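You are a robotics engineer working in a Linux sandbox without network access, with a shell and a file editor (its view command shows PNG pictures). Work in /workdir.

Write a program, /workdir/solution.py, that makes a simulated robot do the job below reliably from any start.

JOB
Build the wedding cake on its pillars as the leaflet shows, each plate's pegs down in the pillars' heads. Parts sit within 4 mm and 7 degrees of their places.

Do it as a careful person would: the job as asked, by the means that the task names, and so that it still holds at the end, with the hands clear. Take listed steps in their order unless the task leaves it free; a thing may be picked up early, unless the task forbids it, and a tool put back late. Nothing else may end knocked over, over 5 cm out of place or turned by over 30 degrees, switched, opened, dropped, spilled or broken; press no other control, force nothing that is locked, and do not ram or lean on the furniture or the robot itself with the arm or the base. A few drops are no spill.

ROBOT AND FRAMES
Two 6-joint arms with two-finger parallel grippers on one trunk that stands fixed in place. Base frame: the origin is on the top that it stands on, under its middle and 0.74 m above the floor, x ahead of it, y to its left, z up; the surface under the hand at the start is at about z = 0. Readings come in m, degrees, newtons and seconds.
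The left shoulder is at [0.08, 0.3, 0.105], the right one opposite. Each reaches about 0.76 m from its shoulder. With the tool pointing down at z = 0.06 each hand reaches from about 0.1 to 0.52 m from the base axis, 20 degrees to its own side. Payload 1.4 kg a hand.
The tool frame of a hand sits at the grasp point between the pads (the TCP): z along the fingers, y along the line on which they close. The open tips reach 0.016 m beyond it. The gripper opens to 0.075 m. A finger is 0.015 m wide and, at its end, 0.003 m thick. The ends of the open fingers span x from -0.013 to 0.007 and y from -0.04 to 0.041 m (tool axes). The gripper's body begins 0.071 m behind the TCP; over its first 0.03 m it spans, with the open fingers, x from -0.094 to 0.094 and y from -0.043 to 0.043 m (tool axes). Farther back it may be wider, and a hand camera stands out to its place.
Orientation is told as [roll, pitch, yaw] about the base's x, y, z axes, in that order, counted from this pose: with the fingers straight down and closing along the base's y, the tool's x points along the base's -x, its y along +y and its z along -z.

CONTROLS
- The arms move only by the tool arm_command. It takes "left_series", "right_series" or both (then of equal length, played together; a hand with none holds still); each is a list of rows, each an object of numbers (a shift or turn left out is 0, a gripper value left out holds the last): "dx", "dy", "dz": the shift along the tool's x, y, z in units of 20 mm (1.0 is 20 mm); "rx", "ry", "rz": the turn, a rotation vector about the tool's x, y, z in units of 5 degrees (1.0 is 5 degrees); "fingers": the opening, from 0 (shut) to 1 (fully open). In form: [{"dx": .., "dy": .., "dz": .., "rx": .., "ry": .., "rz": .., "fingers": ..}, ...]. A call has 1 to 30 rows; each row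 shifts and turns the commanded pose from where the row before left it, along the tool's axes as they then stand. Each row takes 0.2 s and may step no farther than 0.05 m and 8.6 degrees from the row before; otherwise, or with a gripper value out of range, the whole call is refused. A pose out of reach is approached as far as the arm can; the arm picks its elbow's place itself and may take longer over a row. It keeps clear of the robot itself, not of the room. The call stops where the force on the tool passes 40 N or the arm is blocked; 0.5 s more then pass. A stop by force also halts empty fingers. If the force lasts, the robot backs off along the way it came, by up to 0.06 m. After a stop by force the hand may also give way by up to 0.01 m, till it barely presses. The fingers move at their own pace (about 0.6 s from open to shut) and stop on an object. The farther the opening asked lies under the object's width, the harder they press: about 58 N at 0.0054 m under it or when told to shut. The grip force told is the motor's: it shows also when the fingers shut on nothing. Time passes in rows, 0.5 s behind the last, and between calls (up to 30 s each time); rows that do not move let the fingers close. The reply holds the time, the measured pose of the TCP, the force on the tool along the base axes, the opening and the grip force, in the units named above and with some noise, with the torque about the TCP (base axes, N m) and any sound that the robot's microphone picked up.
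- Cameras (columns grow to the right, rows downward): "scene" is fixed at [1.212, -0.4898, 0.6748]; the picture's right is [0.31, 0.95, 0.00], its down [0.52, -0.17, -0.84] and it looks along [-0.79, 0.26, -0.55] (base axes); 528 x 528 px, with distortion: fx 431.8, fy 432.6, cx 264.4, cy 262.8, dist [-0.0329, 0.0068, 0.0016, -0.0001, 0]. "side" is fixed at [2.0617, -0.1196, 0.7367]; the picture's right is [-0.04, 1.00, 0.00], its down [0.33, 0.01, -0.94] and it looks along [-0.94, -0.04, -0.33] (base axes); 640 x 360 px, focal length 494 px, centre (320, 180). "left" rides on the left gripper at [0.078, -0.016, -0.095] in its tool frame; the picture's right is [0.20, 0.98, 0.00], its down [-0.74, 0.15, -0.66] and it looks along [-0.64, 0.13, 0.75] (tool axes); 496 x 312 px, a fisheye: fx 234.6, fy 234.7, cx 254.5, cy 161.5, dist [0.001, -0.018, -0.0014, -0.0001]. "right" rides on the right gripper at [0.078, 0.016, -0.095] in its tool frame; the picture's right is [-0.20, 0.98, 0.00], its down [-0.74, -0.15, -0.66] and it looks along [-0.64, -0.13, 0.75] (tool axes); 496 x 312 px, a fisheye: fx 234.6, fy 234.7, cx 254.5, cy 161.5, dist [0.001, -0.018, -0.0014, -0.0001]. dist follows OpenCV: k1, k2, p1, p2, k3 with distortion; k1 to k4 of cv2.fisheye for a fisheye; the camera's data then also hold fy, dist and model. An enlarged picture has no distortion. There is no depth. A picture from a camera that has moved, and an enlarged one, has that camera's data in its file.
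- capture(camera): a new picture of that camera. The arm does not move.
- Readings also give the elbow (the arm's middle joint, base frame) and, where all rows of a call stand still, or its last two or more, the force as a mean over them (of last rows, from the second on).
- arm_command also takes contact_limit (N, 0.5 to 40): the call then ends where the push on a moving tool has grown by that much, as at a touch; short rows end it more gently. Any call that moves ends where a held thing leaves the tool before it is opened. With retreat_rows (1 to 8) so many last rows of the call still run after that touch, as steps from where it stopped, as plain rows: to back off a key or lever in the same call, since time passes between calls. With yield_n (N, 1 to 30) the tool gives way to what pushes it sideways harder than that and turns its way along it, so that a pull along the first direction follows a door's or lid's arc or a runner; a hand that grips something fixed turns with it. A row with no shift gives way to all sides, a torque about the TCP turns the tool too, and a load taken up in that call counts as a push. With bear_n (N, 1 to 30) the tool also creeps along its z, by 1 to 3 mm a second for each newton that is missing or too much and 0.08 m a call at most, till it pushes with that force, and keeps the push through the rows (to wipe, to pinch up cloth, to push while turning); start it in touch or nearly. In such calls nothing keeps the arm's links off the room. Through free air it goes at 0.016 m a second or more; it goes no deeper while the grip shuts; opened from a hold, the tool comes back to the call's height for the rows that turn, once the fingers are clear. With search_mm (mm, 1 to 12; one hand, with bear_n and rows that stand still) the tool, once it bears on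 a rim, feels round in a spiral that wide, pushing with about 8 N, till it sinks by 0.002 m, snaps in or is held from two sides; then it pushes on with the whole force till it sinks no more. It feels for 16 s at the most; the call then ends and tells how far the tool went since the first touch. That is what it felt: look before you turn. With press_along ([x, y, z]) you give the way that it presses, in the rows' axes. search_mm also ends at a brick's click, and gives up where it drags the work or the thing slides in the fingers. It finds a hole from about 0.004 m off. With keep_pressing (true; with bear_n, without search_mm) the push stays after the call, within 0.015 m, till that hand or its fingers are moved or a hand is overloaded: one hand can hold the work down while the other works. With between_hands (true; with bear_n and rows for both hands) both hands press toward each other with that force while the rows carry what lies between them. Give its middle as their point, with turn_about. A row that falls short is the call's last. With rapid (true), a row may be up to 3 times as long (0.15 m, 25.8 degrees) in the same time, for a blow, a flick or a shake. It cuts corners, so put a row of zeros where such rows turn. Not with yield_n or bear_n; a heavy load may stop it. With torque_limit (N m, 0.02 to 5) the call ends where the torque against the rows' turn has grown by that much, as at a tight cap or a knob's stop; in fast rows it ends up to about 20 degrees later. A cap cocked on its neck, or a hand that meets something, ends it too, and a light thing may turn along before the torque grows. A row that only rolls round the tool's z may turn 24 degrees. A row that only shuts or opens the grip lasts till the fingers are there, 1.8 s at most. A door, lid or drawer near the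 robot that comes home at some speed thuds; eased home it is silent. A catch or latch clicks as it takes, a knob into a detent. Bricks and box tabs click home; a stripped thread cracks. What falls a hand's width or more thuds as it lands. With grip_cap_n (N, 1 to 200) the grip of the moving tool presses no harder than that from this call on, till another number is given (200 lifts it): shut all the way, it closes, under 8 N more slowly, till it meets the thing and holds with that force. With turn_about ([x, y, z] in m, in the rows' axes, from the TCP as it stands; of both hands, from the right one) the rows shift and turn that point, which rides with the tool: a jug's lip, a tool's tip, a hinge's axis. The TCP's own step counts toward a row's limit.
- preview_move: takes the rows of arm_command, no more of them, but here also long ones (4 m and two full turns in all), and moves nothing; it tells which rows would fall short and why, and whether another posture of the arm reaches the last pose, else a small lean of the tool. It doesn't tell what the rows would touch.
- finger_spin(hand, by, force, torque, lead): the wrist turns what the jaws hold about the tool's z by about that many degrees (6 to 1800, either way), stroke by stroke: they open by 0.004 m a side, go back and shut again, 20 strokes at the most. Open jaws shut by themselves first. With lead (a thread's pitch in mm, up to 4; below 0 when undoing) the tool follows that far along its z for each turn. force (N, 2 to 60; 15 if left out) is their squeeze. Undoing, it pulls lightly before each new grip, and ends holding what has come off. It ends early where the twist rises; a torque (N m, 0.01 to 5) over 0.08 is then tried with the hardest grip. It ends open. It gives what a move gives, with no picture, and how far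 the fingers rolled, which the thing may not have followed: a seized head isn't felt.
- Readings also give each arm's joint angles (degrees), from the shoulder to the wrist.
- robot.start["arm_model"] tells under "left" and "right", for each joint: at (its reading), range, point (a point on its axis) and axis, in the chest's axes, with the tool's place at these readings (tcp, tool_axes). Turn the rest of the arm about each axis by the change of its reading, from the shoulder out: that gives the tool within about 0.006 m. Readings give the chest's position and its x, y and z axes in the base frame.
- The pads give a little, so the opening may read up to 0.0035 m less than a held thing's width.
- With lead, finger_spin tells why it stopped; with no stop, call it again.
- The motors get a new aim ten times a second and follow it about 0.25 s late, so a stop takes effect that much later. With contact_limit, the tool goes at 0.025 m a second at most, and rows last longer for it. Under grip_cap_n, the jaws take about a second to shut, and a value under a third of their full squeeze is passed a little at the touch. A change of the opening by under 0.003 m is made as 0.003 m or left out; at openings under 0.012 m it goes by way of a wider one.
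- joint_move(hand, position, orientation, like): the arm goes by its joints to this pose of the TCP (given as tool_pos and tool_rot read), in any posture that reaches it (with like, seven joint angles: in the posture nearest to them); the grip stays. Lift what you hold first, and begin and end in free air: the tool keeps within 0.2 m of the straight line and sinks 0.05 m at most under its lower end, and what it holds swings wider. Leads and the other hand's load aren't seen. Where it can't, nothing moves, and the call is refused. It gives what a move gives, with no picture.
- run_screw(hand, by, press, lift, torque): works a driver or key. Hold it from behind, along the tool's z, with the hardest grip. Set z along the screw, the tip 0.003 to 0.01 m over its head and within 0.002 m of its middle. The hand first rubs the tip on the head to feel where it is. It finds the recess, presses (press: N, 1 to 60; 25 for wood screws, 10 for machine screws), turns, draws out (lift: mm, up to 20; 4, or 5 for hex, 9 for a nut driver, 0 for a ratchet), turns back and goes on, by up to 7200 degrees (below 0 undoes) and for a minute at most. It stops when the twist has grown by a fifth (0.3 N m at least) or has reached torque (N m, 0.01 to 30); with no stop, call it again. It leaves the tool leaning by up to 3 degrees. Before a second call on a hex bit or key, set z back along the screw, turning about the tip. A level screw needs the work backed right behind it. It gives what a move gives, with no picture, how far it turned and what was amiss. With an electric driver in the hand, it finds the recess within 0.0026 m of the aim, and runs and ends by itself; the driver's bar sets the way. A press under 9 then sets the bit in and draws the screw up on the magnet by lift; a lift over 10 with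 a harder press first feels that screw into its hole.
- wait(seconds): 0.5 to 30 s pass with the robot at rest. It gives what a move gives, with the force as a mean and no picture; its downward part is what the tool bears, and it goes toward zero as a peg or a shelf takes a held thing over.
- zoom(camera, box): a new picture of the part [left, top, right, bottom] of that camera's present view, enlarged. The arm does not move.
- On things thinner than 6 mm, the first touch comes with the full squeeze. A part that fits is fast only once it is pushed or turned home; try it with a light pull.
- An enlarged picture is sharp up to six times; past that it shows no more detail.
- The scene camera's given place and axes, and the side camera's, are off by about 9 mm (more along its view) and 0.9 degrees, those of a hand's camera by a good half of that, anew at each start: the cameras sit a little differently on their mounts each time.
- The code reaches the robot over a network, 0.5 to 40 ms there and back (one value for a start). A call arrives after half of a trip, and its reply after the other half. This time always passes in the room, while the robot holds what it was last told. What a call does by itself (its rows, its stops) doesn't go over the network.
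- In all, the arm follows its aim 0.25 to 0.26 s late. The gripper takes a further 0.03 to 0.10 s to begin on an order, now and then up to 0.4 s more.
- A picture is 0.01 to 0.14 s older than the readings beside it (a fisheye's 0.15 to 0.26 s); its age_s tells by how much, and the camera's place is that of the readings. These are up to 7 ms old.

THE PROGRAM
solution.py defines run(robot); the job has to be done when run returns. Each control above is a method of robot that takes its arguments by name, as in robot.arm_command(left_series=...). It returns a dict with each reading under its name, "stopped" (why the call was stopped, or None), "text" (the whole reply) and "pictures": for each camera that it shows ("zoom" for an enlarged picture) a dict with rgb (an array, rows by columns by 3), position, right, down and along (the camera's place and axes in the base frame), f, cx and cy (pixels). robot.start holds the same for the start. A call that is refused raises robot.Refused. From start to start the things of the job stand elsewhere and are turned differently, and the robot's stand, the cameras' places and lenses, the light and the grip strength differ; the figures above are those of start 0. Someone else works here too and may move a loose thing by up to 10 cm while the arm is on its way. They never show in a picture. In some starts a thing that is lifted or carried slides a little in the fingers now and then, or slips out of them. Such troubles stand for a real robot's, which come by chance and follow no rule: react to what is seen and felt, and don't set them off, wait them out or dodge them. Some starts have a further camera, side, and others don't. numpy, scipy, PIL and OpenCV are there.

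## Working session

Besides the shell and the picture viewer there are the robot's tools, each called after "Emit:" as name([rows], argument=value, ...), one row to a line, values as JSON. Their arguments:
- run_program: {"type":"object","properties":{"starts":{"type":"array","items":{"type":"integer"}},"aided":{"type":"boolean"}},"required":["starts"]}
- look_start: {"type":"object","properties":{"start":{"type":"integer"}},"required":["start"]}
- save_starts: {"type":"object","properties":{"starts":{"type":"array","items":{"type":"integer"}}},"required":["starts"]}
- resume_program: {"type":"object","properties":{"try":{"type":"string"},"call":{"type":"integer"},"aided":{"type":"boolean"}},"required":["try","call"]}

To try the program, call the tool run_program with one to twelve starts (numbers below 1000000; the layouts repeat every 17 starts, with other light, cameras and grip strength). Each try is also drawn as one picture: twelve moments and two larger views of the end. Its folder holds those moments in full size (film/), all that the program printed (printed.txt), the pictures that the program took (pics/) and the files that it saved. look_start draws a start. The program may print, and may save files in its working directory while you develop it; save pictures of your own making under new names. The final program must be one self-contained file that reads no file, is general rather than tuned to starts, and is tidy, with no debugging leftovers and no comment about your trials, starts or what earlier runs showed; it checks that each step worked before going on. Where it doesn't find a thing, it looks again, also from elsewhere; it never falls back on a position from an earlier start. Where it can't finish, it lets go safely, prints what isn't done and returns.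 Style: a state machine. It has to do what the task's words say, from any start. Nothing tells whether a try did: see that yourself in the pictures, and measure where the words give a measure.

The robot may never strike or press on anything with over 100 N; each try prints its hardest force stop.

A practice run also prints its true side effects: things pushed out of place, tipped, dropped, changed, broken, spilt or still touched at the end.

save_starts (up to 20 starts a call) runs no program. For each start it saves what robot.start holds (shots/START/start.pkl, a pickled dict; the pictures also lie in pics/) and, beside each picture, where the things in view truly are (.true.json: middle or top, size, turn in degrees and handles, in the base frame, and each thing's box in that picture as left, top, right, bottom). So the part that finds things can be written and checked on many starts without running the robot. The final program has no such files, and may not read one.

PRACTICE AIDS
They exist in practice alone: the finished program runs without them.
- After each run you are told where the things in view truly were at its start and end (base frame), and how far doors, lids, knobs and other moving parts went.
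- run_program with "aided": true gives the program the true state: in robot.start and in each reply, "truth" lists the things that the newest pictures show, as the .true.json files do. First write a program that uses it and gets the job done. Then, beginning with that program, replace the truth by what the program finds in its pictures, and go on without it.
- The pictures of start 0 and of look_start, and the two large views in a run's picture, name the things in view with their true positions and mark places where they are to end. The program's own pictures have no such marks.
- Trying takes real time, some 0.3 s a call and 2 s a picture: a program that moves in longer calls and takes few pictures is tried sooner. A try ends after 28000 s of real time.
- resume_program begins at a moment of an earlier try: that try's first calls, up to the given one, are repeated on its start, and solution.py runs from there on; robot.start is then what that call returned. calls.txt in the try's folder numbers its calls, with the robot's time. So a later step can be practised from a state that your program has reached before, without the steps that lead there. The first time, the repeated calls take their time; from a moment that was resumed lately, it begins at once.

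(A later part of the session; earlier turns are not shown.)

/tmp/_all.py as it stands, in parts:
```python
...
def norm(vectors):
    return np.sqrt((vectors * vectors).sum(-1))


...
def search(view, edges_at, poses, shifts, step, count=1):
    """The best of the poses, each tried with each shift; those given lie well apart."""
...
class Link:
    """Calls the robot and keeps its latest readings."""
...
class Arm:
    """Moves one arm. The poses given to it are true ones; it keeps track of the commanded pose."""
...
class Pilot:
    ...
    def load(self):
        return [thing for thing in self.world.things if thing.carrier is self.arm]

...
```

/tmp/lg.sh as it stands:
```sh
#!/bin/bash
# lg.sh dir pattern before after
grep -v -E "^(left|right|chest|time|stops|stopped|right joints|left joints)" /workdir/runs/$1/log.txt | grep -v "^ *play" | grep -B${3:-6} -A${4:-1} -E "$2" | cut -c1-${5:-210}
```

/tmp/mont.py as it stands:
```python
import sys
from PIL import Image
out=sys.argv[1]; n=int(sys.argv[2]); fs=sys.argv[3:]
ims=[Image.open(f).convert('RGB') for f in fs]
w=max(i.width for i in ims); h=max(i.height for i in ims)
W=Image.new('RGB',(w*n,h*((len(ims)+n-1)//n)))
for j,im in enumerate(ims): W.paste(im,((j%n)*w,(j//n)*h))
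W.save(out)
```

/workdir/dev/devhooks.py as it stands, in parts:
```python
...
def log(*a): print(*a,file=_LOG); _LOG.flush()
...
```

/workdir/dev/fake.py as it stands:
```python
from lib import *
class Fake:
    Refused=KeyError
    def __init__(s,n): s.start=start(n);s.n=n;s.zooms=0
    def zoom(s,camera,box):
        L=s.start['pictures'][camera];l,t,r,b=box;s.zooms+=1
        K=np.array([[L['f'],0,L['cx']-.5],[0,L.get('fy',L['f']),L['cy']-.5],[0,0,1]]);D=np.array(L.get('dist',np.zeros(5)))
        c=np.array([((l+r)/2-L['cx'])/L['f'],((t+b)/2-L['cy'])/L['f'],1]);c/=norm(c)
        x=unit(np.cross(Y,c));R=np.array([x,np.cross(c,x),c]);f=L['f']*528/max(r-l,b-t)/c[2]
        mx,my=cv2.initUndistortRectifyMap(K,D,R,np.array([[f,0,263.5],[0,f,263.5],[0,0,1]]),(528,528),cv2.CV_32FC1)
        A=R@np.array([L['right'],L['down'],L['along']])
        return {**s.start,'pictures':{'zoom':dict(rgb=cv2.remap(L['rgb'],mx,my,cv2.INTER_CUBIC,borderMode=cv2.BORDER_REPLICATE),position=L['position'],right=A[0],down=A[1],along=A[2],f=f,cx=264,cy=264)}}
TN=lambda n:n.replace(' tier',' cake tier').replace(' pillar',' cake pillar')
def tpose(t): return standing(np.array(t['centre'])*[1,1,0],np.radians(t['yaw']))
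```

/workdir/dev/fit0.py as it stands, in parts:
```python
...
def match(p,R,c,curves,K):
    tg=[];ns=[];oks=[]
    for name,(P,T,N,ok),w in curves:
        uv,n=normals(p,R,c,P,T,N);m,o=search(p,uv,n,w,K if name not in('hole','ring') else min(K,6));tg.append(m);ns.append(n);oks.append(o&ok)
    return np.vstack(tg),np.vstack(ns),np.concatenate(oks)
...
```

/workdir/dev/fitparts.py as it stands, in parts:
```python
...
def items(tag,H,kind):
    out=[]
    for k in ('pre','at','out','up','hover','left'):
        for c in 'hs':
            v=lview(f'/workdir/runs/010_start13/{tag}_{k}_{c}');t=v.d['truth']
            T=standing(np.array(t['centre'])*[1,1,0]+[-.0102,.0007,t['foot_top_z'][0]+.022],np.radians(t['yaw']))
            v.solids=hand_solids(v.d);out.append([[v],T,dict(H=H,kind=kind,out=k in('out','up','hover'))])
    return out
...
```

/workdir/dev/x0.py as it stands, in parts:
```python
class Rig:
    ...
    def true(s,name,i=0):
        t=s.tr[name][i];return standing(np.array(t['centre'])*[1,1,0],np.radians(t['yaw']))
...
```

View /tmp/a.png

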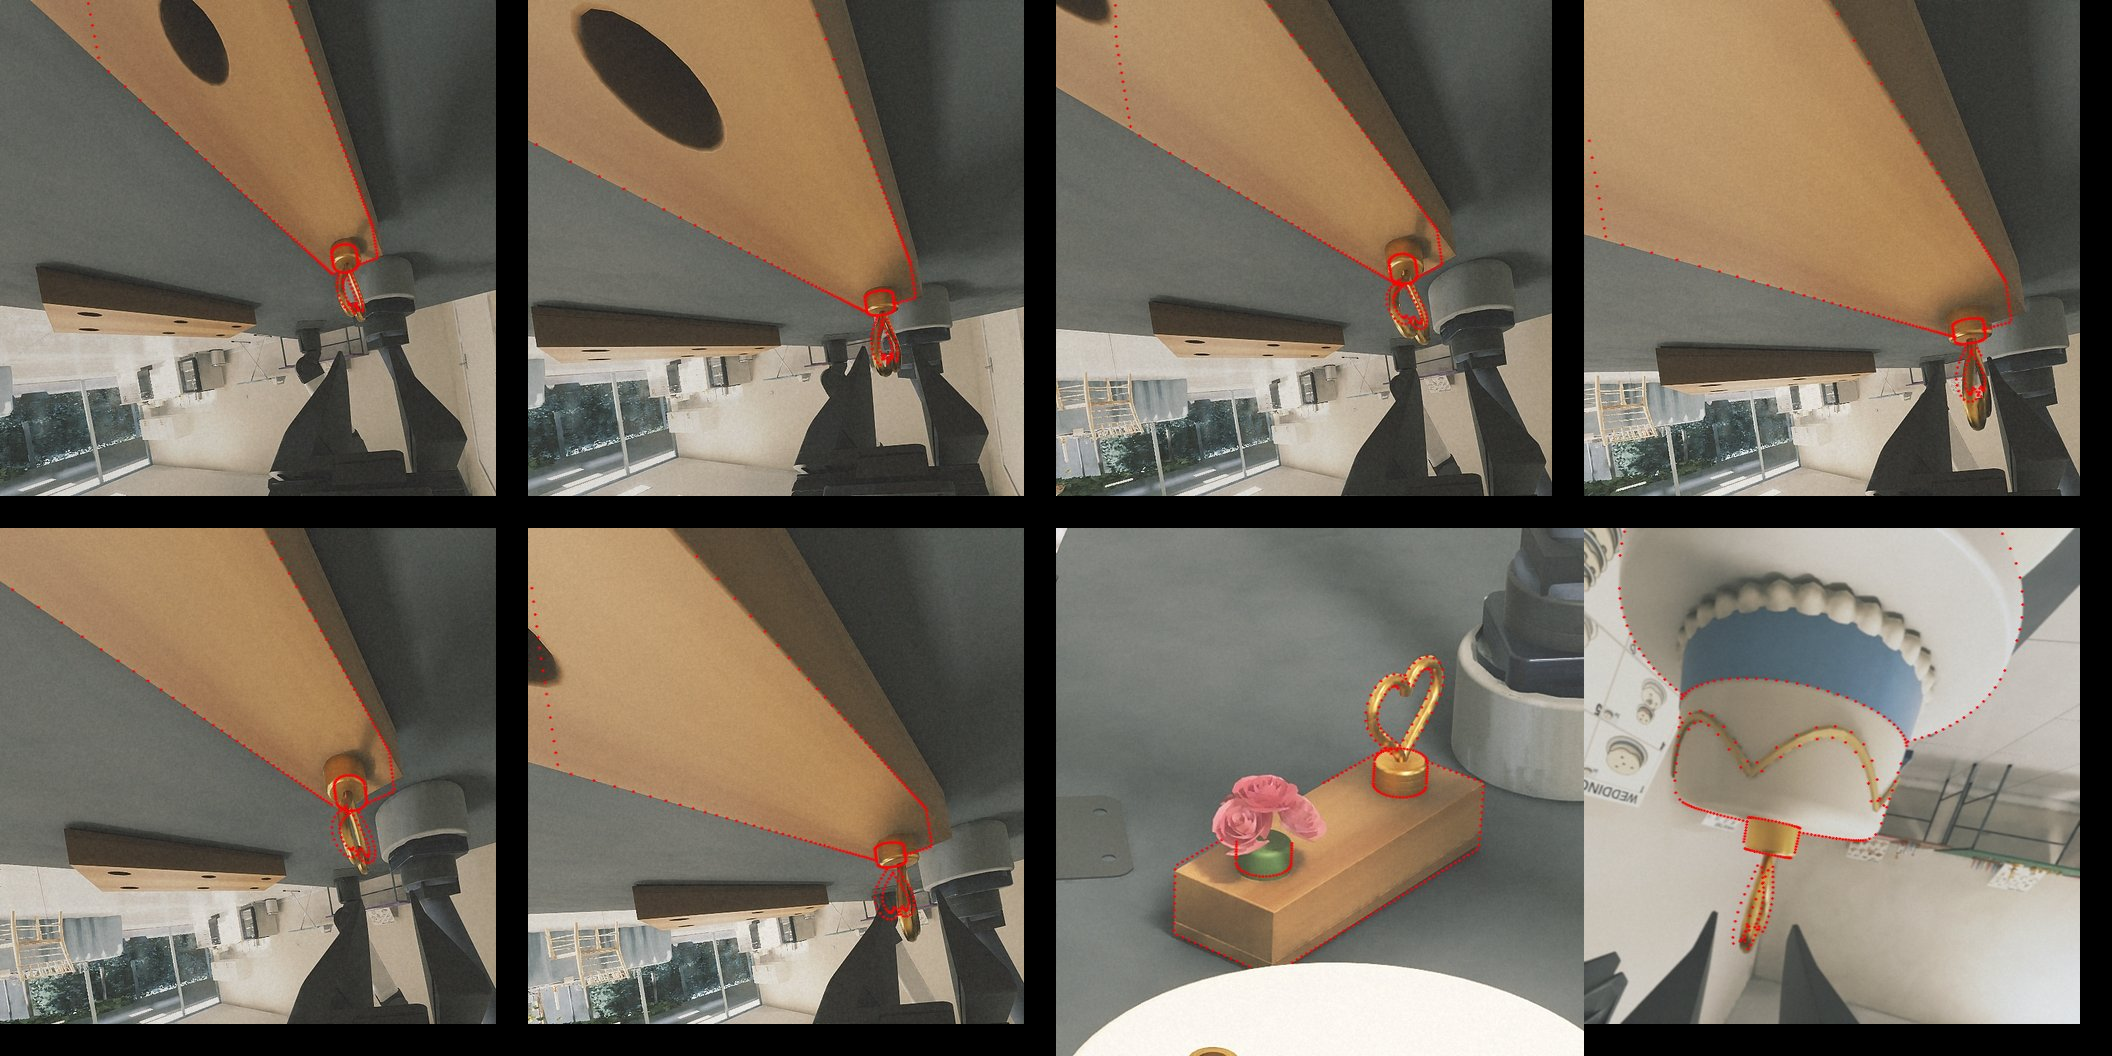

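```bash
cd /workdir; ls pics old | head -40; /tmp/lg.sh 017_start22 "TROUBLE hand_over|TROUBLE seat" 9 0 | head -60; echo; grep -v -E "^(left|right|chest|time|stops|stopped|right joints|left joints)" runs/017_start28/log.txt | tail -32 | cut -c1-220
```

```text
old:
src_ctx2
tmp

pics:
   114_pinch_top_tier_right s=0.92 n=194 [ 546.3 -447.9   -1.1] yaw -173.0 lean 0.23 d [ 0.7  0.3 -0.3] [ 0.02  0.02 -0.09] TRUE [-9. 11. -1.] yaw 127.0 tilt 0 
   ## truth moved top cake tier (array([ 0.558, -0.461,  0.031]), 126.0) -> [ 0.574 -0.469  0.04 ] 125.0 tilt 18 t 698.7
   115_pinch_top_tier_right s=0.79 n=185 [ 548.7 -453.1  120.4] yaw -174.3 lean 2.71 d [ 2.9 -3.8  2.1] [ 0.52  0.2  -1.26] TRUE [-8.  8. -2.] yaw 125.0 tilt 2 inhand [ -1.7 -16.4  62.8]
== hand_over 8 t 704.9 cpu 128
    route right 2 [-17.  20. 112. -44.  20.  92.]
   116_hand_over_top_tier_right s=0.84 n=189 [ 552.8 -199.8  218.9] yaw -90.4 lean 0.95 d [ 0.9  0.9 -0. ] [-0.08  0.27 -0.2 ] TRUE [-9.  9. -1.] yaw -150.0 tilt 0 inhand [ -1.9 -16.4  64.1]
    route left 1 [-25.  41.  80. -35. 157.  87.]
   117_hand_over_top_tier_left s=0.53 n=280 [ 552.3 -203.8  220.4] yaw -90.9 lean 0.32 d [-0.5 -3.9  1.8] [ 0.32 -0.59 -0.45] TRUE [-10.   6.   0.] yaw -150.0 tilt 0 
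   118_hand_over_top_tier_left s=0.42 n=261 [ 548.  -210.7  221.5] yaw -93.9 lean 0.74 d [-4.3 -6.9  1.1] [-0.28 -1.02 -2.99] TRUE [-14.  -1.   2.] yaw -150.0 tilt 1 
!! TROUBLE hand_over the top tier is not where it was
--
== survey 8 t 733.5 cpu 136
    route left 1 [  0. -20.  70.  65.  90.   0.]
== choose 8 t 738.6 cpu 137
== hand_over 8 t 738.6 cpu 137
    route right 2 [-11.   4. 119. -34.  25.  91.]
   122_hand_over_top_tier_right s=0.75 n=190 [ 500.8 -147.8  265.9] yaw -89.3 lean 1.79 d [ 0.3  3.9 -1.9] [-0.57  0.75  0.8 ] TRUE [-10.  11.  -1.] yaw -150.0 tilt 1 inhand [ -1.8 -16.5  64. ]
    route left 1 [-22.  22.  99. -36. 159.  85.]
   123_hand_over_top_tier_left s=0.73 n=282 [ 501.3 -153.7  267.1] yaw -89.5 lean 1.18 d [ 0.6 -6.   1.2] [ 0.37 -0.55 -0.2 ] TRUE [-9.  5.  0.] yaw -150.0 tilt 1 
   124_hand_over_top_tier_left s=0.36 n=259 [ 498.1 -158.3  269. ] yaw -92.2 lean 0.27 d [-3.1 -4.6  1.9] [ 0.09 -0.91 -2.7 ] TRUE [-13.   1.   2.] yaw -150.0 tilt 1 
!! TROUBLE hand_over the top tier is not where it was
--
   128_hand_over_top_tier_right s=0.79 n=190 [ 500.4 -145.6  265.6] yaw -89.5 lean 1.51 d [-0.6  6.2 -1.5] [-0.32  0.62  0.35] TRUE [-10.  13.  -1.] yaw -150.0 tilt 1 inhand [ -1.6 -16.8  64.2]
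    route left 1 [-22.  22.  99. -36. 160.  86.]
   129_hand_over_top_tier_left s=0.47 n=282 [ 500.1 -152.1  267.1] yaw -91.1 lean 0.82 d [-0.1 -6.5  1.6] [ 0.38 -0.63 -1.6 ] TRUE [-10.   5.   0.] yaw -150.0 tilt 1 
   130_hand_over_top_tier_left s=0.69 n=257 [ 500.2 -152.5  266.8] yaw -90.0 lean 0.93 d [ 0.1 -0.4 -0.3] [-0.04  0.11  1.09] TRUE [-10.   5.  -0.] yaw -150.0 tilt 1 
    route right 2 [  0. -20.  70.  65.  90.   0.]
== seat 8 t 809.1 cpu 152
    route left 2 [-39.  19. 103. -36. 159.  87.]
   131_seat_middle_tier_left s=0.76 n=717 [ 359.1 -196.3  117.2] yaw 133.8 lean 0.38 d [4.2 0.3 1.8] [ 0.43 -0.63 -0.15] TRUE [-8.  8.  1.] yaw -107.0 tilt 0 
   132_seat_top_tier_left s=0.33 n=236 [ 357.6 -193.1  246.9] yaw -106.2 lean 1.76 d [ 2.4  3.2 -0.9] [ 1.51 -1.47  0.03] TRUE [-8.  7. -0.] yaw -166.0 tilt 0 inhand [  0.7 -15.7  56.4]
!! TROUBLE seat the top tier is not to be seen in the fingers
== recover 8 t 815.9 cpu 153
== survey 8 t 818.4 cpu 154
== choose 8 t 818.4 cpu 154
== seat 8 t 818.4 cpu 154
    route left 1 [-39.  20. 101. -33. 159.  89.]
   136_seat_middle_tier_left s=0.78 n=756 [ 360.3 -195.8  117. ] yaw 134.0 lean 0.43 d [ 1.2  0.5 -0.2] [ 0.05 -0.02  0.14] TRUE [-7.  8.  1.] yaw -107.0 tilt 0 
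   137_seat_top_tier_left s=0.40 n=238 [ 360.  -194.4  248.1] yaw -106.0 lean 1.46 d [1.1 2.  0.1] [ 0.84 -0.59  0.02] TRUE [-7.  7.  1.] yaw -166.0 tilt 1 inhand [ -0.2 -14.8  57.9]
!! TROUBLE seat the top tier is not to be seen in the fingers
== recover 8 t 823.1 cpu 155
== survey 8 t 825.7 cpu 155
== choose 8 t 825.7 cpu 156
== seat 8 t 825.7 cpu 156
    route left 1 [-39.  20. 101. -33. 159.  89.]
   141_seat_middle_tier_left s=0.80 n=756 [ 360.1 -195.7  117. ] yaw 133.9 lean 0.35 d [-0.2  0.1  0. ] [-0.02  0.09 -0.08] TRUE [-7.  8.  1.] yaw -107.0 tilt 0 
   142_seat_top_tier_left s=0.48 n=236 [ 361.5 -194.   248.1] yaw -106.1 lean 1.74 d [ 1.8  2.4 -0.3] [ 1.01 -1.07 -0.1 ] TRUE [-8.  7.  0.] yaw -166.0 tilt 1 inhand [  0.3 -15.2  57.3]
   143_seat_middle_tier_left s=0.80 n=581 [ 358.9 -196.8  116.8] yaw 133.7 lean 0.45 d [-1.2 -1.1 -0.3] [ 0.08 -0.05 -0.16] TRUE [-8.  7.  0.] yaw -107.0 tilt 0 
   144_seat_top_tier_left s=0.34 n=240 [ 363.2 -193.9  225.8] yaw -106.0 lean 3.82 d [ 3.   2.2 -2.6] [ 1.7  -2.88 -0.26] TRUE [-7.  8. -2.] yaw -166.0 tilt 1 inhand [  2.7 -17.8  54.3]
!! TROUBLE seat the top tier is not to be seen in the fingers
== recover 8 t 835.5 cpu 158
== survey 8 t 842.1 cpu 158
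== choose 8 t 842.1 cpu 159
== seat 8 t 842.1 cpu 159
    route left 1 [-40.  20. 102. -38. 159.  86.]
   148_seat_middle_tier_left s=0.77 n=713 [ 359.5 -196.6  116.6] yaw 133.8 lean 0.46 d [ 0.6  0.3 -0.1] [ 0.01 -0.01  0.07] TRUE [-8.  7.  0.] yaw -107.0 tilt 0 
   149_seat_top_tier_left s=0.40 n=236 [ 361.  -195.4  246.6] yaw -106.7 lean 2.39 d [ 2.8  2.5 -2.2] [ 0.88 -1.67 -0.47] TRUE [-6.  9. -2.] yaw -166.0 tilt 1 inhand [  2.3 -17.3  54.1]
!! TROUBLE seat the top tier is not to be seen in the fingers
== recover 8 t 846.2 cpu 160
== survey 8 t 848.6 cpu 160

      play19 36 right t 736.1 p [135.6  -0.  121.4] read-cmd [0.8 1.  1.5] [ 0.21 -0.05 -0.36] F [-4.1, -2.2, -1.2] T [0.04, -0.04, -0.06] w 0.0362 0.1 
      play1  right t 737.4 p [134.9   0.3 120.3] read-cmd [0.9 2.3 2. ] [ 0.32 -0.13 -0.22] F [-1.0, 0.1, 0.0] T [-0.02, 0.01, -0.04] w 0.0362 0.0 
      play1  right t 738.1 p [134.1  -1.7 118.7] read-cmd [0.  1.5 0.9] [ 0.17 -0.14 -0.07] F [3.5, 2.8, 1.1] T [-0.02, 0.0, 0.01] w 0.0362 0.1 
      play1  right t 738.8 p [134.9  -0.9 120.4] read-cmd [0.1 1.7 1.6] [ 0.23 -0.24  0.01] F [-1.3, -2.1, -0.9] T [0.02, -0.02, -0.02] w 0.0362 0.2 
      play1  right t 739.6 p [134.9  -0.9 120.5] read-cmd [0.1 1.7 1.7] [ 0.23 -0.24  0.01] F [-0.9, -0.9, -1.3] T [0.01, -0.04, -0.01] w 0.0362 0.1 
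   128_pick_trimmings_block_right s=0.89 n=203 [148.3 -37.5   0.6] yaw 110.0 lean 0.52 d [ 1.8 -0.1  0.6] [ 0.46 -0.25  0.57] TRUE [ -3. -19.  20.] yaw 109.0 tilt 0 
      play4  right t 741.0 p [135.3  -2.2  88.9] read-cmd [-0.6  1.2  2.1] [-0.06 -0.09 -0.1 ] F [-0.3, 1.0, 1.5] T [-0.1, 0.01, -0.04] w 0.0362 0.1 
      play1  right t 741.8 p [136.   -2.1  87.6] read-cmd [-0.7  0.8  1.1] [-0.08  0.1  -0.19] F [-1.6, -0.9, -0.1] T [-0.06, 0.01, -0.02] w 0.0362 0.0 
      play1  right t 742.6 p [136.2  -1.5  88.3] read-cmd [-0.7  1.   0.8] [-0.04  0.23 -0.24] F [-4.5, -3.2, -1.3] T [-0.1, 0.03, -0.05] w 0.0362 0.1 
      play1  right t 743.3 p [136.3  -1.2  88.4] read-cmd [-0.6  1.3  0.9] [-0.04  0.23 -0.24] F [-2.0, -0.9, -0.7] T [-0.02, -0.05, -0.02] w 0.0362 0.0 
   129_pick_trimmings_block_right s=0.90 n=221 [148.2 -37.    0.7] yaw 109.9 lean 0.50 d [-0.1  0.6  0.1] [ 0.04  0.25 -0.06] TRUE [ -3. -18.  20.] yaw 109.0 tilt 0 
      play1  right t 744.3 p [136.8  -0.5  81.1] read-cmd [-0.1  1.8  1.2] [-0.07  0.19 -0.26] F [-0.3, -0.6, 1.1] T [-0.06, 0.02, -0.01] w 0.0362 0.1 
      play1  right t 745.0 p [136.3  -1.7  80.1] read-cmd [-0.2  1.1  0.5] [-0.23  0.25 -0.32] F [0.4, 0.1, 1.5] T [-0.06, 0.02, -0.01] w 0.0362 0.0 
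      play3  right t 746.1 p [137.1  -0.9  63.5] read-cmd [0.5 1.3 1.2] [-0.03  0.16 -0.08] F [-0.2, 0.8, 2.2] T [-0.07, 0.01, -0.04] w 0.0362 0.0 
      play1  right t 746.8 p [135.5  -0.6  62.2] read-cmd [-0.4  1.7  0.4] [ 0.1   0.15 -0.25] F [2.1, 2.4, -1.7] T [0.09, 0.01, 0.03] w 0.0362 0.1 
      play2  right t 747.7 p [136.2  -1.5  52.1] read-cmd [-0.5  1.4  1.7] [ 0.38  0.16 -0.34] F [-0.3, 0.2, 1.3] T [-0.04, 0.06, 0.0] w 0.0362 0.0 
      play1  right t 748.5 p [136.4  -1.1  50.2] read-cmd [-0.5  1.4  1. ] [ 0.36  0.15 -0.13] F [1.4, 2.0, -0.9] T [0.1, -0.01, 0.04] w 0.0362 0.0 
      play1  right t 749.2 p [136.3  -1.   50.1] read-cmd [-0.5  1.5  0.5] [0.41 0.14 0.1 ] F [0.4, 0.7, -0.5] T [0.0, -0.02, -0.02] w 0.0362 0.0 
      play1  right t 749.9 p [136.5  -1.   50.6] read-cmd [-0.3  1.6  0.3] [0.46 0.14 0.2 ] F [0.5, 0.8, -1.7] T [0.03, 0.0, -0.03] w 0.0362 0.0 
      play6 0 right t 752.8 p [135.8  -0.3  51.9] read-cmd [-0.9  2.3  1.5] [ 0.49  0.08 -0.07] F [-0.5, 0.0, 0.3] T [0.04, 0.02, 0.01] w 0.0205 16.1 
      play5  right t 754.3 p [136.1  -1.5  79.1] read-cmd [-1.2  1.6 -0.1] [ 0.22  0.08 -0.14] F [-0.1, 0.0, -2.1] T [0.05, 0.01, 0.0] w 0.0205 16.1 
      play5  right t 756.7 p [137.5  -1.  121.8] read-cmd [-0.   1.4  0.9] [ 0.09  0.   -0.16] F [-2.2, -1.8, -2.1] T [0.04, -0.07, 0.06] w 0.0205 16.4 
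      play1  right t 757.5 p [137.   -0.9 122. ] read-cmd [-0.4  1.5  1.1] [0.09 0.   0.04] F [-1.4, -1.5, -1.3] T [0.0, -0.02, 0.01] w 0.0205 16.2 
   130_pick_heart_topper_right s=0.73 n=139 [134.8   3.7 100.5] yaw 109.9 lean 6.83 d [ 0.7 -0.6 -1.6] [-5.06 -4.8  -0.1 ] TRUE [ -3. -22.   2.] yaw 109.0 tilt 8 inhand [13.2 -0.3 17.7]
== seat 9 t 757.5 cpu 141
    route right 2 [20. -2. 69. 61. 87.  3.]
      play26  right t 761.0 p [207.8  11.5 242.3] read-cmd [0. 0. 0.] [0. 0. 0.] F [-1.2, -0.3, -0.1] T [-0.02, -0.01, -0.02] w 0.0 3.7 
!! TROUBLE seat the right arm stopped: stopped in row 8 (right hand): the held thing left the tool; the commanded pose is now the measured one
== recover 9 t 761.0 cpu 142
      play3 36 right t 762.4 p [207.6  11.5 242.4] read-cmd [-0.2  0.   0.1] [-0.   0.   0.1] F [-0.4, -0.7, 0.8] T [-0.02, 0.01, 0.03] w 0.0359 0.1 
      play3 24 left t 763.5 p [335.4 282.5 403.9] read-cmd [1.4 1.6 0.2] [-0.08 -0.2  -0.08] F [-1.0, -1.4, -2.4] T [0.02, -0.02, 0.04] w 0.0243 0.1 
== give_up 9 t 763.5 cpu 142
```

```bash
cd /workdir/runs; python3 /tmp/mont.py /tmp/a.png 4 017_start22/117_* 017_start22/118_* 017_start22/132_* 017_start22/144_* 017_start28/129_* 017_start28/130_* 017_start28/*TROUBLE_scene* 017_start28/*TROUBLE_right*; ls -d */pics | head -3; ls 002_start13 002_start13/pics | head -30
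```

```text
002_start13/pics
003_start11/pics
004_start0/pics
002_start13:
bottom_cake_tier.png
calls.txt
film
film.png
leaf.png
leaf0.png
leaf1.png
leaf2.png
leaf3.png
leaf4.png
leaf5.png
leaf6.png
middle_cake_tier.png
pics
pillar_block.png
printed.txt
solution.py
top_cake_tier.png
trimmings_block.png

002_start13/pics:
000_left.json
000_left.png
000_right.json
000_right.png
000_scene.json
000_scene.png
000_side.json
000_side.png
```

View /tmp/a.png

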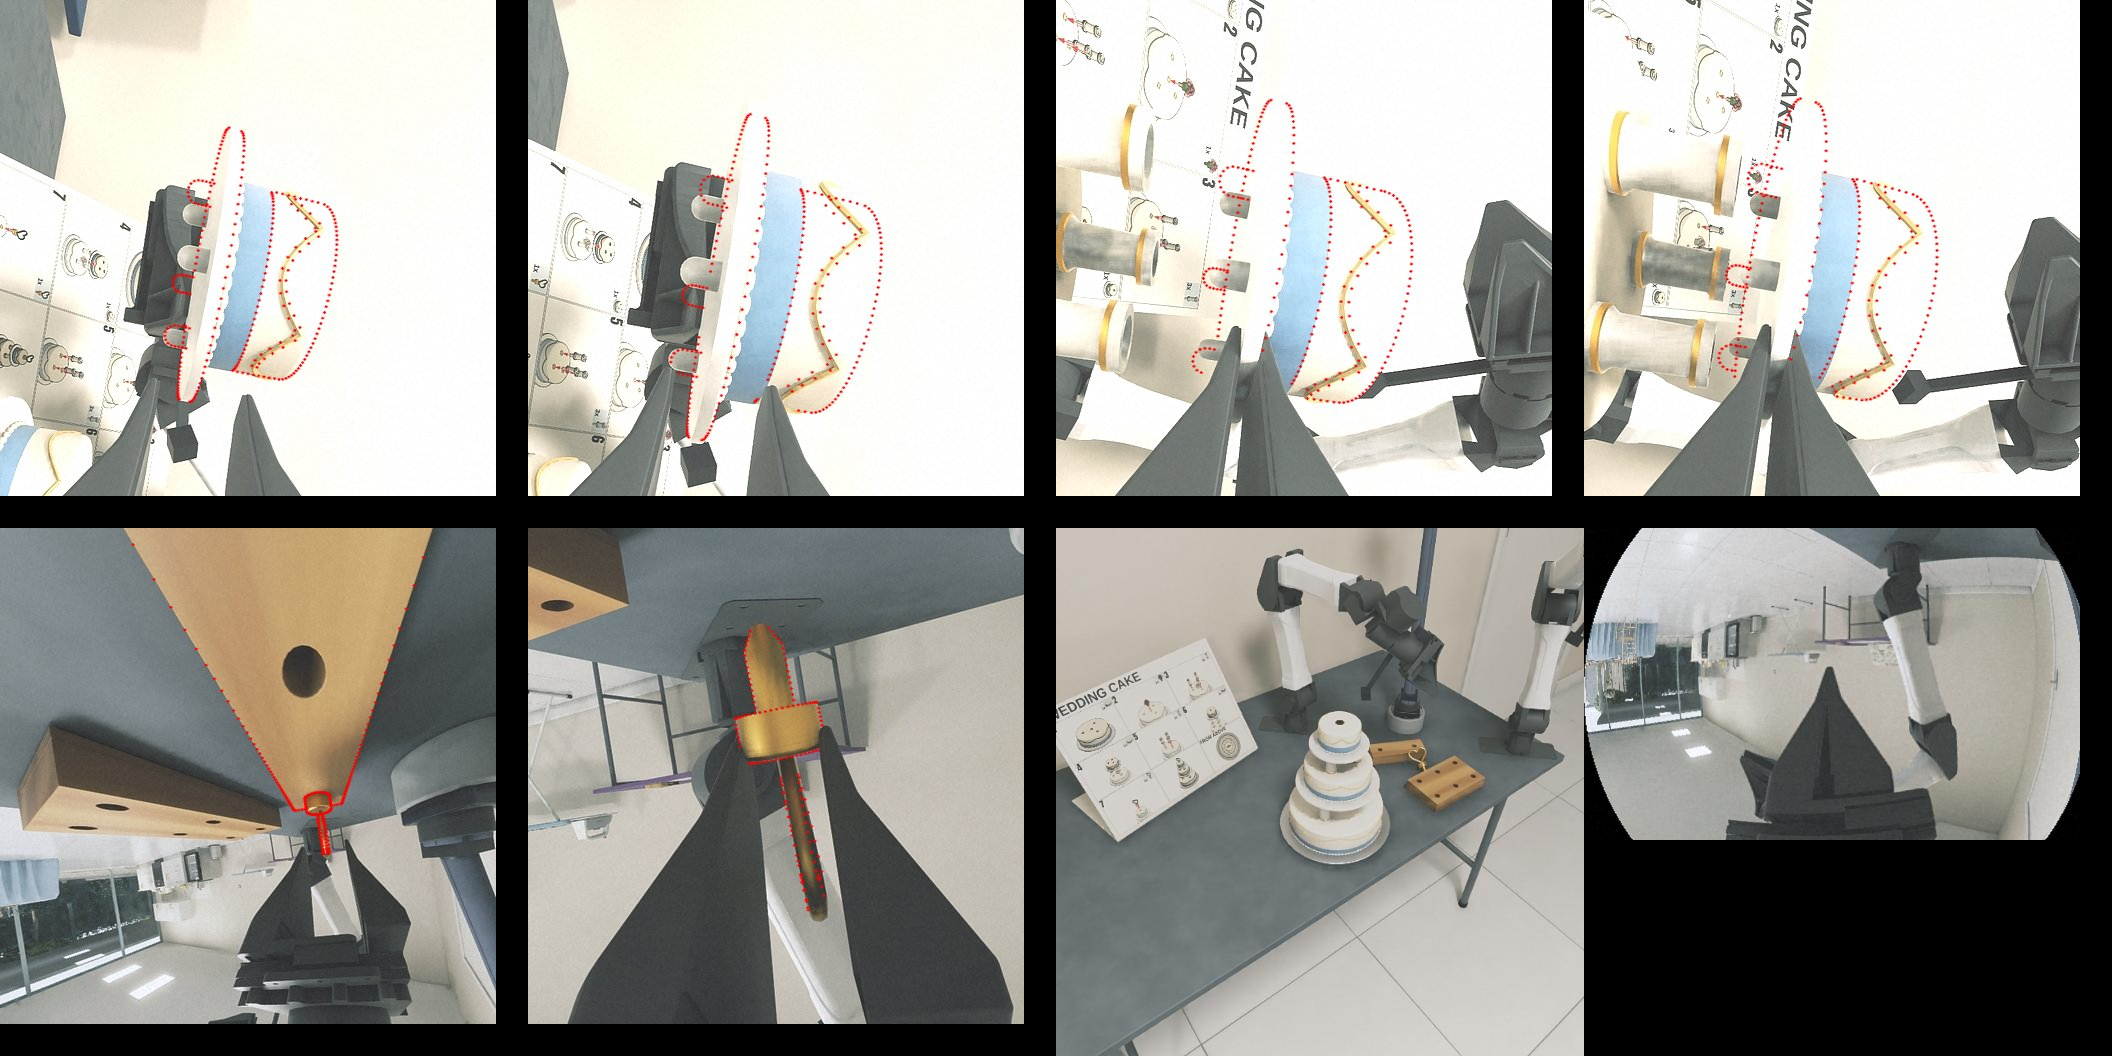

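```bash
cd /workdir/runs/002_start13; python3 /tmp/mont.py /tmp/a.png 4 leaf.png leaf?.png; grep -h -A12 '"heart topper"' /workdir/shots/0/pics/000_scene.true.json | head -40 | tr -d '\n ' | cut -c1-600
```

```text
{"time_s":0.0,"things":[{"name":"bottomcaketier","centre":[0.376,-0.157,0.036],"size":[0.244,0.244,0.072],"yaw":133.0,"tilt":0,"foot_top_z":[0.0,0.072],"box":[242,240,337,314]},{"name":"middlecaketier","centre":[0.599,-0.284,0.034],"size":[0.172,0.172,0.067],"yaw":138.0,"tilt":0,"foot_top_z":[0.0,0.067],"box":[228,310,311,382]},{"name":"topcaketier","centre":[0.46,-0.392,0.031],"size":[0.116,0.116,0.062],"yaw":131.0,"tilt":0,"foot_top_z":[0.0,0.062],"box":[179,291,230,336]},{"name":"tallcakepillar","centre":[0.278,-0.017,0.048],"size":[0.024,0.024,0.078],"yaw":-48.0,"tilt":0,"foot_top_z":[0.00
```

View /tmp/a.png

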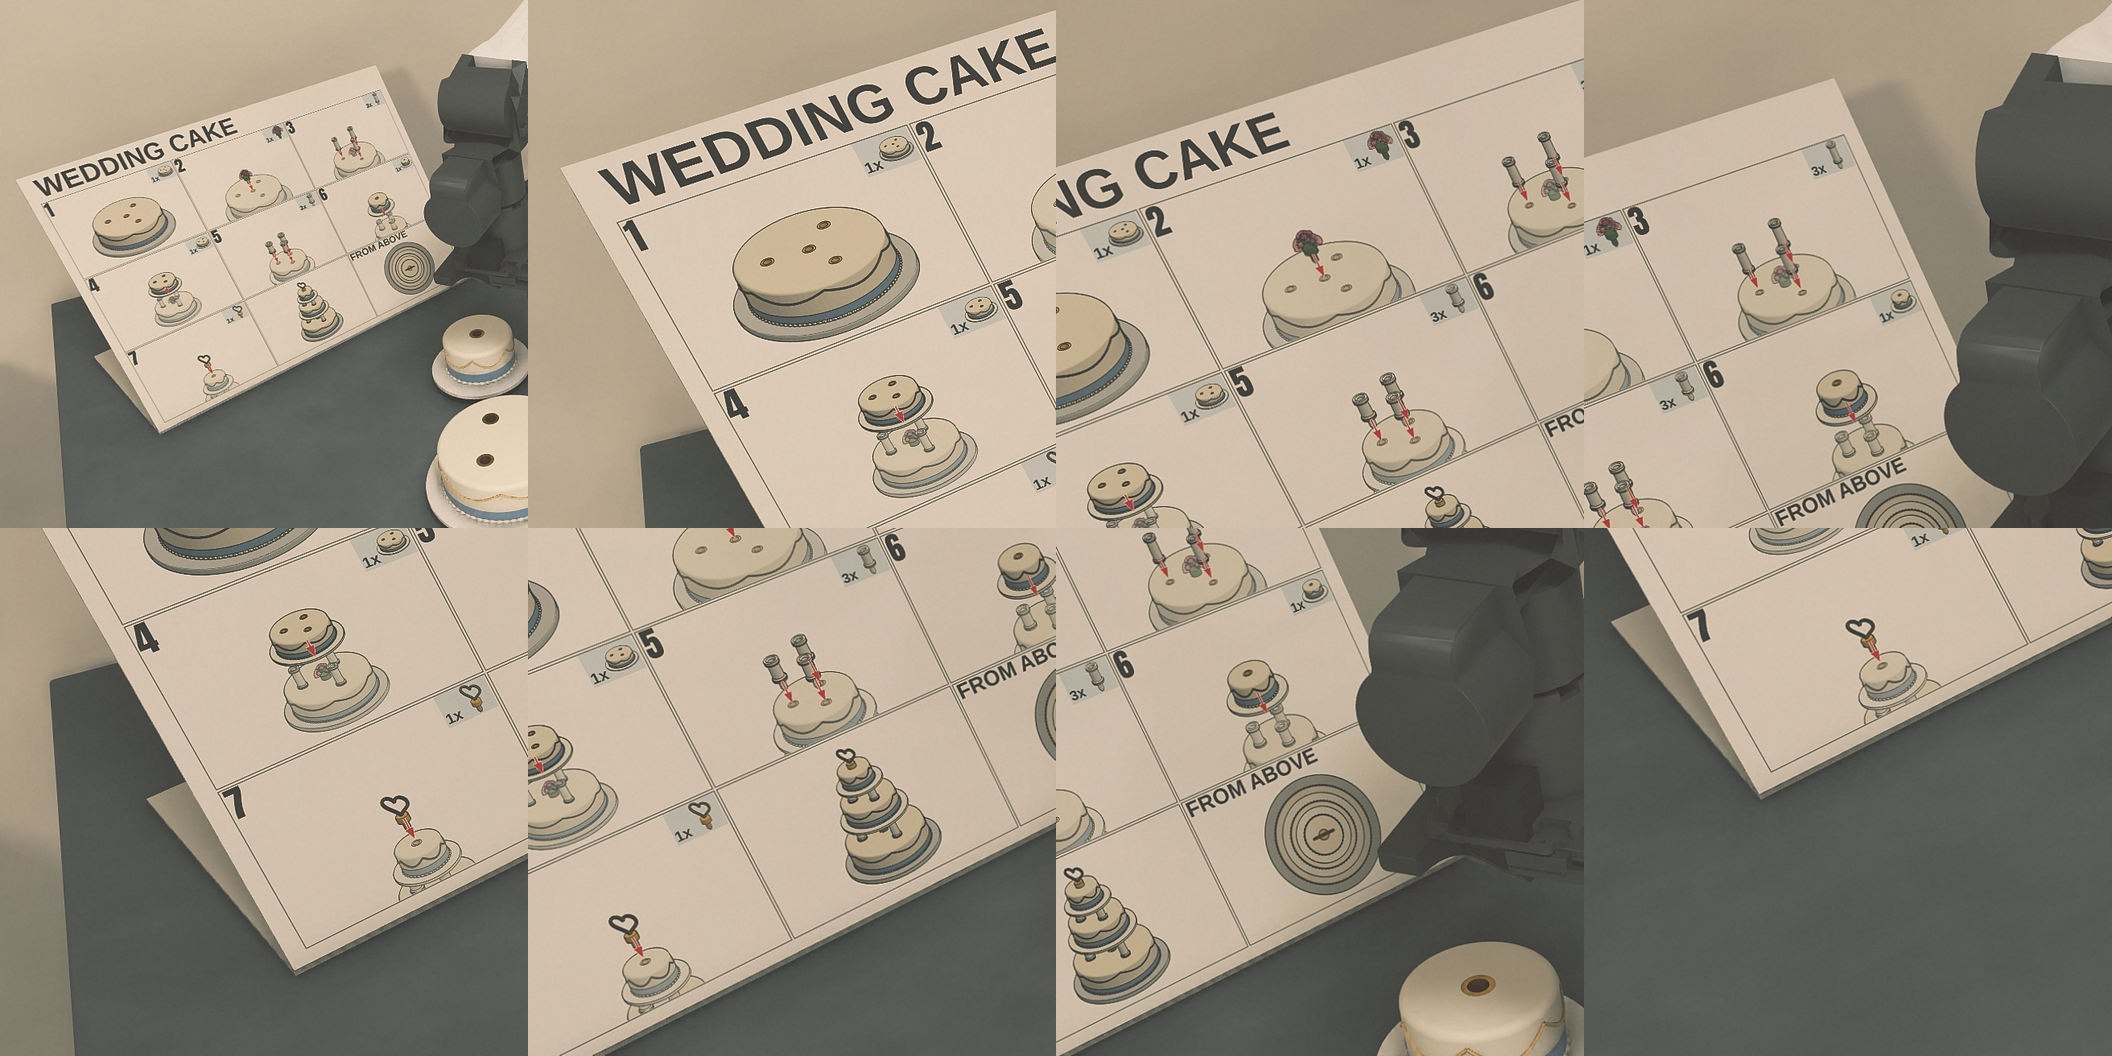

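```bash
cd /workdir/runs; python3 - <<'E'
import re,glob,numpy as np,json
for f in sorted(glob.glob('017*/log.txt')):
    st='';o=[];last=None
    for l in open(f):
        if l.startswith('=='): st=l.split()[1]+l.split()[2]
        if 'truth moved' in l:
            m=re.search(r'moved (.*?) \(array\(\[(.*?)\]\), (.*?)\) -> \[(.*?)\] (\S+) tilt (\d+) t (\S+)',l);a=np.array(m[2].split(','),float);b=np.array(m[4].split(),float)
            if not re.match('nudge|pinch|seat|hand_over|check',st) or np.linalg.norm(a-b)>.045 and st[:5]!='nudge' and b[2]<.05: o.append(f'{st}:{m[1][:8]} {np.round((b-a)*1e3)} t{m[7]}')
        if 'inhand' in l:
            n=l.split()[0];p=np.array(re.search(r'inhand \[(.*?)\]',l)[1].split(),float);k=(re.sub(r'^\d+_(pick|seat|pinch|hand_over)_','',n),st[-1])
            if last and last[0]==k and np.linalg.norm(p-last[1])>2.2: o.append(f'SLIDE {n} {np.round(p-last[1],1)}')
            last=(k,p)
    print(f[4:11],*o[:9],sep=' | ')
for t in json.load(open('../shots/0/pics/000_scene.true.json'))['things']: print(t['name'],t['size'],end='; ')
E
/tmp/lg.sh 017_start23 "TROUBLE" 7 0;/tmp/lg.sh 017_start20 "TROUBLE" 4 0; /tmp/lg.sh 017_start24 "TROUBLE" 4 0
```

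```text
start17 | SLIDE 139_seat_heart_topper_right [ 2.1  0.4 -1.7] | SLIDE 141_seat_heart_topper_right [-1.9 -0.4  1.8] | SLIDE 148_pick_heart_topper_right [ 1.4 -0.1 -3.3]
start18 | SLIDE 075_hand_over_middle_tier_right [ 3.  -0.1 -4.1] | SLIDE 127_seat_heart_topper_right [ 0.5 -2.2 -1. ]
start19 | SLIDE 064_seat_rose_posy_left [0.1 0.5 2.5] | SLIDE 097_seat_tall_pillar_left [ 1.8  0.4 -2.4] | pick9:heart to [ 4. -3.  1.] t919.2 | pick9:trimming [5. 0. 0.] t919.2 | recover9:heart to [ 4.  3. -1.] t959.5 | recover9:heart to [3. 2. 2.] t999.5 | recover9:heart to [-4. -2. -1.] t1001.5 | SLIDE 179_seat_heart_topper_right [ 4.6  0.3 -7.6]
start20 | SLIDE 141_pick_heart_topper_right [ 0.9  0.1 -3.3]
start21 | SLIDE 101_seat_short_pillar_right [ 1.3  0.7 -2.9]
start22 | SLIDE 144_seat_top_tier_left [ 2.4 -2.6 -3. ] | SLIDE 154_seat_top_tier_left [-2.7  2.7  4.4] | SLIDE 161_seat_top_tier_left [ 1.4 -1.9 -3.7]
start23 | SLIDE 129_hand_over_top_tier_right [-0.1  0.7  2.3] | SLIDE 146_seat_heart_topper_right [ 1.2  1.3 -1.4]
start24 | SLIDE 146_pick_heart_topper_right [ 3.8 -0.5 -3.6]
start25
start26 | SLIDE 146_pick_heart_topper_right [ 1.6 -0.6 -2.4]
start27 | SLIDE 127_seat_heart_topper_right [-1.5 -1.3  1.2] | SLIDE 134_pick_heart_topper_right [ 2.   0.  -4.4]
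start28 | SLIDE 100_seat_short_pillar_right [-1.3  1.3  1.4]
bottom cake tier [0.244, 0.244, 0.072]; middle cake tier [0.172, 0.172, 0.067]; top cake tier [0.116, 0.116, 0.062]; tall cake pillar [0.024, 0.024, 0.078]; tall cake pillar [0.024, 0.024, 0.078]; tall cake pillar [0.024, 0.024, 0.078]; short cake pillar [0.024, 0.024, 0.062]; short cake pillar [0.024, 0.024, 0.062]; short cake pillar [0.024, 0.024, 0.062]; rose posy [0.044, 0.044, 0.061]; heart topper [0.05, 0.022, 0.077]; pillar block [0.16, 0.1, 0.031]; leaflet [0.42, 0.193, 0.265]; trimmings block [0.14, 0.05, 0.031];     PLAN NUDGE 7.6 slope 70.0 head -30.0 up 0.0 ('top tier', 0.07)
== nudge 4 t 383.8 cpu 110
    route right 1 [ -9.   7. 100.  54.  96.  17.]
   ## truth moved top cake tier (array([ 0.466, -0.398,  0.031]), 140.0) -> [ 0.481 -0.456  0.031] 142.0 tilt 0 t 394.5
   not unmoved top tier
   ## truth moved top cake tier (array([ 0.481, -0.456,  0.031]), 142.0) -> [ 0.482 -0.461  0.031] 143.0 tilt 0 t 394.5
   077_nudge_top_tier_scene s=0.90 n=271 [ 494.4 -467.4    0.6] yaw 82.6 lean 0.04 d [ 16.4 -63.4   0.6] [ 0.01 -0.03  2.37] TRUE [12. -6.  1.] yaw 143.0 tilt 0 
!! TROUBLE nudge the top tier has been moved
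   144_seat_top_tier_right s=0.84 n=147 [ 351.7 -167.1  211.1] yaw 134.9 lean 0.42 d [ 0.4 -0.5 -0.1] [ 0.11 -0.05 -0.15] TRUE [ 3. -5.  0.] yaw -105.0 tilt 0 
   145_seat_heart_topper_right s=0.60 n=124 [ 351.4 -167.7  299.8] yaw -43.6 lean 0.19 d [ 0.1 -0.2 -0.2] [-0.2  -0.26  1.46] TRUE [ 3. -6.  0.] yaw -48.0 tilt 1 inhand [13.1  0.6 12.5]
   146_seat_top_tier_right s=0.82 n=136 [ 351.7 -167.3  211.4] yaw 134.5 lean 0.41 d [-0.  -0.2  0.3] [-0.05  0.03 -0.38] TRUE [ 3. -5.  0.] yaw -105.0 tilt 0 
   147_seat_heart_topper_right s=0.69 n=127 [ 351.3 -167.3  301. ] yaw -42.9 lean 0.83 d [-0.3 -0.1  0.5] [ 0.46 -0.07  2.24] TRUE [ 3. -5.  1.] yaw -50.0 tilt 1 inhand [12.7  0.3 12.1]
!! TROUBLE seat a pose is out of the right arm's reach
   120_hand_over_top_tier_right s=0.71 n=268 [ 500.9 -252.4  309. ] yaw -90.2 lean 2.52 d [ 1.2 -0.6 -0.7] [-0.06  0.25  0.2 ] TRUE [-11.  15.  -0.] yaw -89.0 tilt 3 inhand [36.6 16.1 50.9]
    route left 1 [-32.  47.  47.  -5. 158.  92.]
   121_hand_over_top_tier_left s=0.83 n=281 [ 501.1 -254.6  310.7] yaw -90.2 lean 2.89 d [ 0.3 -2.1  1.4] [-0.    0.4  -0.06] TRUE [-10.  13.   2.] yaw -89.0 tilt 3 
   122_hand_over_top_tier_left s=0.79 n=255 [ 501.3 -254.4  311.3] yaw -90.2 lean 2.88 d [0.1 0.2 0.5] [-0.1   0.02  0.  ] TRUE [-10.  13.   2.] yaw -89.0 tilt 3 
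!! TROUBLE hand_over a pose is out of the left arm's reach
```

```bash
cd /workdir/runs; cat > /tmp/sup.py <<'E'
import re,glob,numpy as np,sys,collections
D=collections.defaultdict(list)
for f in sorted(glob.glob(f'/workdir/runs/{sys.argv[1]}*/log.txt')):
    for l in open(f):
        m=re.match(r'\s+(\d+)_(\w+?)_(left|right|scene) s=(\S+) n=(\d+)',l)
        if m: D[re.sub('tall_|short_','',m[2])+('/S' if m[3]=='scene' else '')].append((float(m[4]),f.split('/')[3][9:]+':'+m[1]))
for k,v in sorted(D.items()):
    v.sort();print(f'{k:32s} n{len(v):3d} med {v[len(v)//2][0]:.2f} low',*[f'{a}({b})' for a,b in v[:3]])
E
python3 /tmp/sup.py 017; python3 /tmp/mont.py /tmp/a.png 4 017_start22/115_* 017_start22/116_* $(for s in 17 21 24; do ls 017_start$s/*pinch_top* | tail -1;  ls 017_start$s/*hand_over_top*left* | tail -1; done); cd ../dev; python3 -c "
from fake import *
L=Link(Fake(0));a=Arm(L,'left');print(np.degrees(a.kinematics.limits).round(),np.degrees(a.kinematics.bends).round(),a.kinematics.lengths)"
```

```text
begin_bottom_tier/S              n 12 med 0.87 low 0.8(20:001) 0.84(21:001) 0.85(23:001)
begin_leaflet/S                  n 12 med 1.00 low 0.7(23:004) 0.95(20:004) 0.95(27:004)
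begin_middle_tier/S              n 12 med 0.96 low 0.9(25:002) 0.95(21:002) 0.95(24:002)
begin_top_tier/S                 n 12 med 0.94 low 0.89(20:003) 0.91(25:003) 0.91(27:003)
calibrate_bottom_tier            n192 med 0.79 low 0.5(28:033) 0.56(25:033) 0.64(26:024)
calibrate_bottom_tier/S          n 24 med 0.85 low 0.82(23:038) 0.83(20:022) 0.83(20:034)
check_bottom_tier                n 60 med 0.78 low 0.64(21:086) 0.68(27:080) 0.69(25:087)
check_heart_topper               n 20 med 0.81 low 0.71(23:163) 0.74(23:150) 0.75(18:131)
check_middle_tier                n 59 med 0.76 low 0.62(23:111) 0.65(26:095) 0.68(21:130)
check_pillar                     n 72 med 0.85 low 0.61(23:112) 0.64(23:103) 0.72(21:061)
check_rose_posy                  n 12 med 0.90 low 0.5(24:039) 0.74(17:043) 0.83(18:039)
check_top_tier                   n 31 med 0.75 low 0.53(23:149) 0.6(18:130) 0.62(23:162)
hand_over_middle_tier            n 36 med 0.82 low 0.71(26:089) 0.74(23:088) 0.75(22:074)
hand_over_top_tier               n 45 med 0.79 low 0.36(22:124) 0.42(22:118) 0.47(22:129)
nudge_top_tier                   n 22 med 0.95 low 0.87(21:072) 0.91(21:116) 0.93(18:070)
nudge_top_tier/S                 n  1 med 0.90 low 0.9(23:077)
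pick_heart_topper                n 21 med 0.73 low 0.45(19:177) 0.61(23:144) 0.65(27:125)
pick_pillar                      n 72 med 0.85 low 0.73(19:095) 0.74(18:042) 0.75(25:068)
pick_pillar_block                n144 med 0.78 low 0.61(19:093) 0.61(23:051) 0.65(19:094)
pick_rose_posy                   n 12 med 0.86 low 0.63(17:037) 0.7(28:037) 0.74(24:033)
pick_top_tier                    n 22 med 0.69 low 0.59(23:152) 0.59(25:138) 0.6(19:196)
pick_trimmings_block             n 54 med 0.76 low 0.49(19:171) 0.54(19:165) 0.55(19:166)
pick_trimmings_block/S           n  9 med 0.38 low 0.23(20:096) 0.27(19:049) 0.32(19:048)
pinch_middle_tier                n 36 med 0.89 low 0.5(18:074) 0.74(28:077) 0.79(17:076)
pinch_top_tier                   n 36 med 0.90 low 0.68(26:125) 0.69(20:120) 0.7(28:116)
seat_bottom_tier                 n141 med 0.82 low 0.57(27:076) 0.58(21:082) 0.59(28:081)
seat_heart_topper                n 51 med 0.70 low 0.58(23:161) 0.58(24:152) 0.58(24:154)
seat_middle_tier                 n140 med 0.77 low 0.58(23:138) 0.61(23:136) 0.61(27:115)
seat_pillar                      n156 med 0.87 low 0.68(22:068) 0.69(19:099) 0.71(19:097)
seat_rose_posy                   n 31 med 0.90 low 0.81(17:041) 0.83(21:035) 0.83(21:041)
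seat_top_tier                    n 87 med 0.81 low 0.33(22:132) 0.34(22:144) 0.36(22:154)
survey_pillar_block/S            n 29 med 0.23 low 0.06(26:008) 0.08(17:009) 0.09(25:007)
survey_top_tier/S                n 13 med 0.93 low 0.06(23:081) 0.88(23:082) 0.9(26:083)
survey_trimmings_block/S         n 43 med 0.40 low 0.1(28:009) 0.11(28:010) 0.16(22:007)
[[-173.  148.]
 [ -55.  118.]
 [   2.  175.]
 [ -88.   88.]
 [   2.  178.]
 [-118.  118.]] [ -0. -14.   0.] [0.264  0.2522 0.0741]
```

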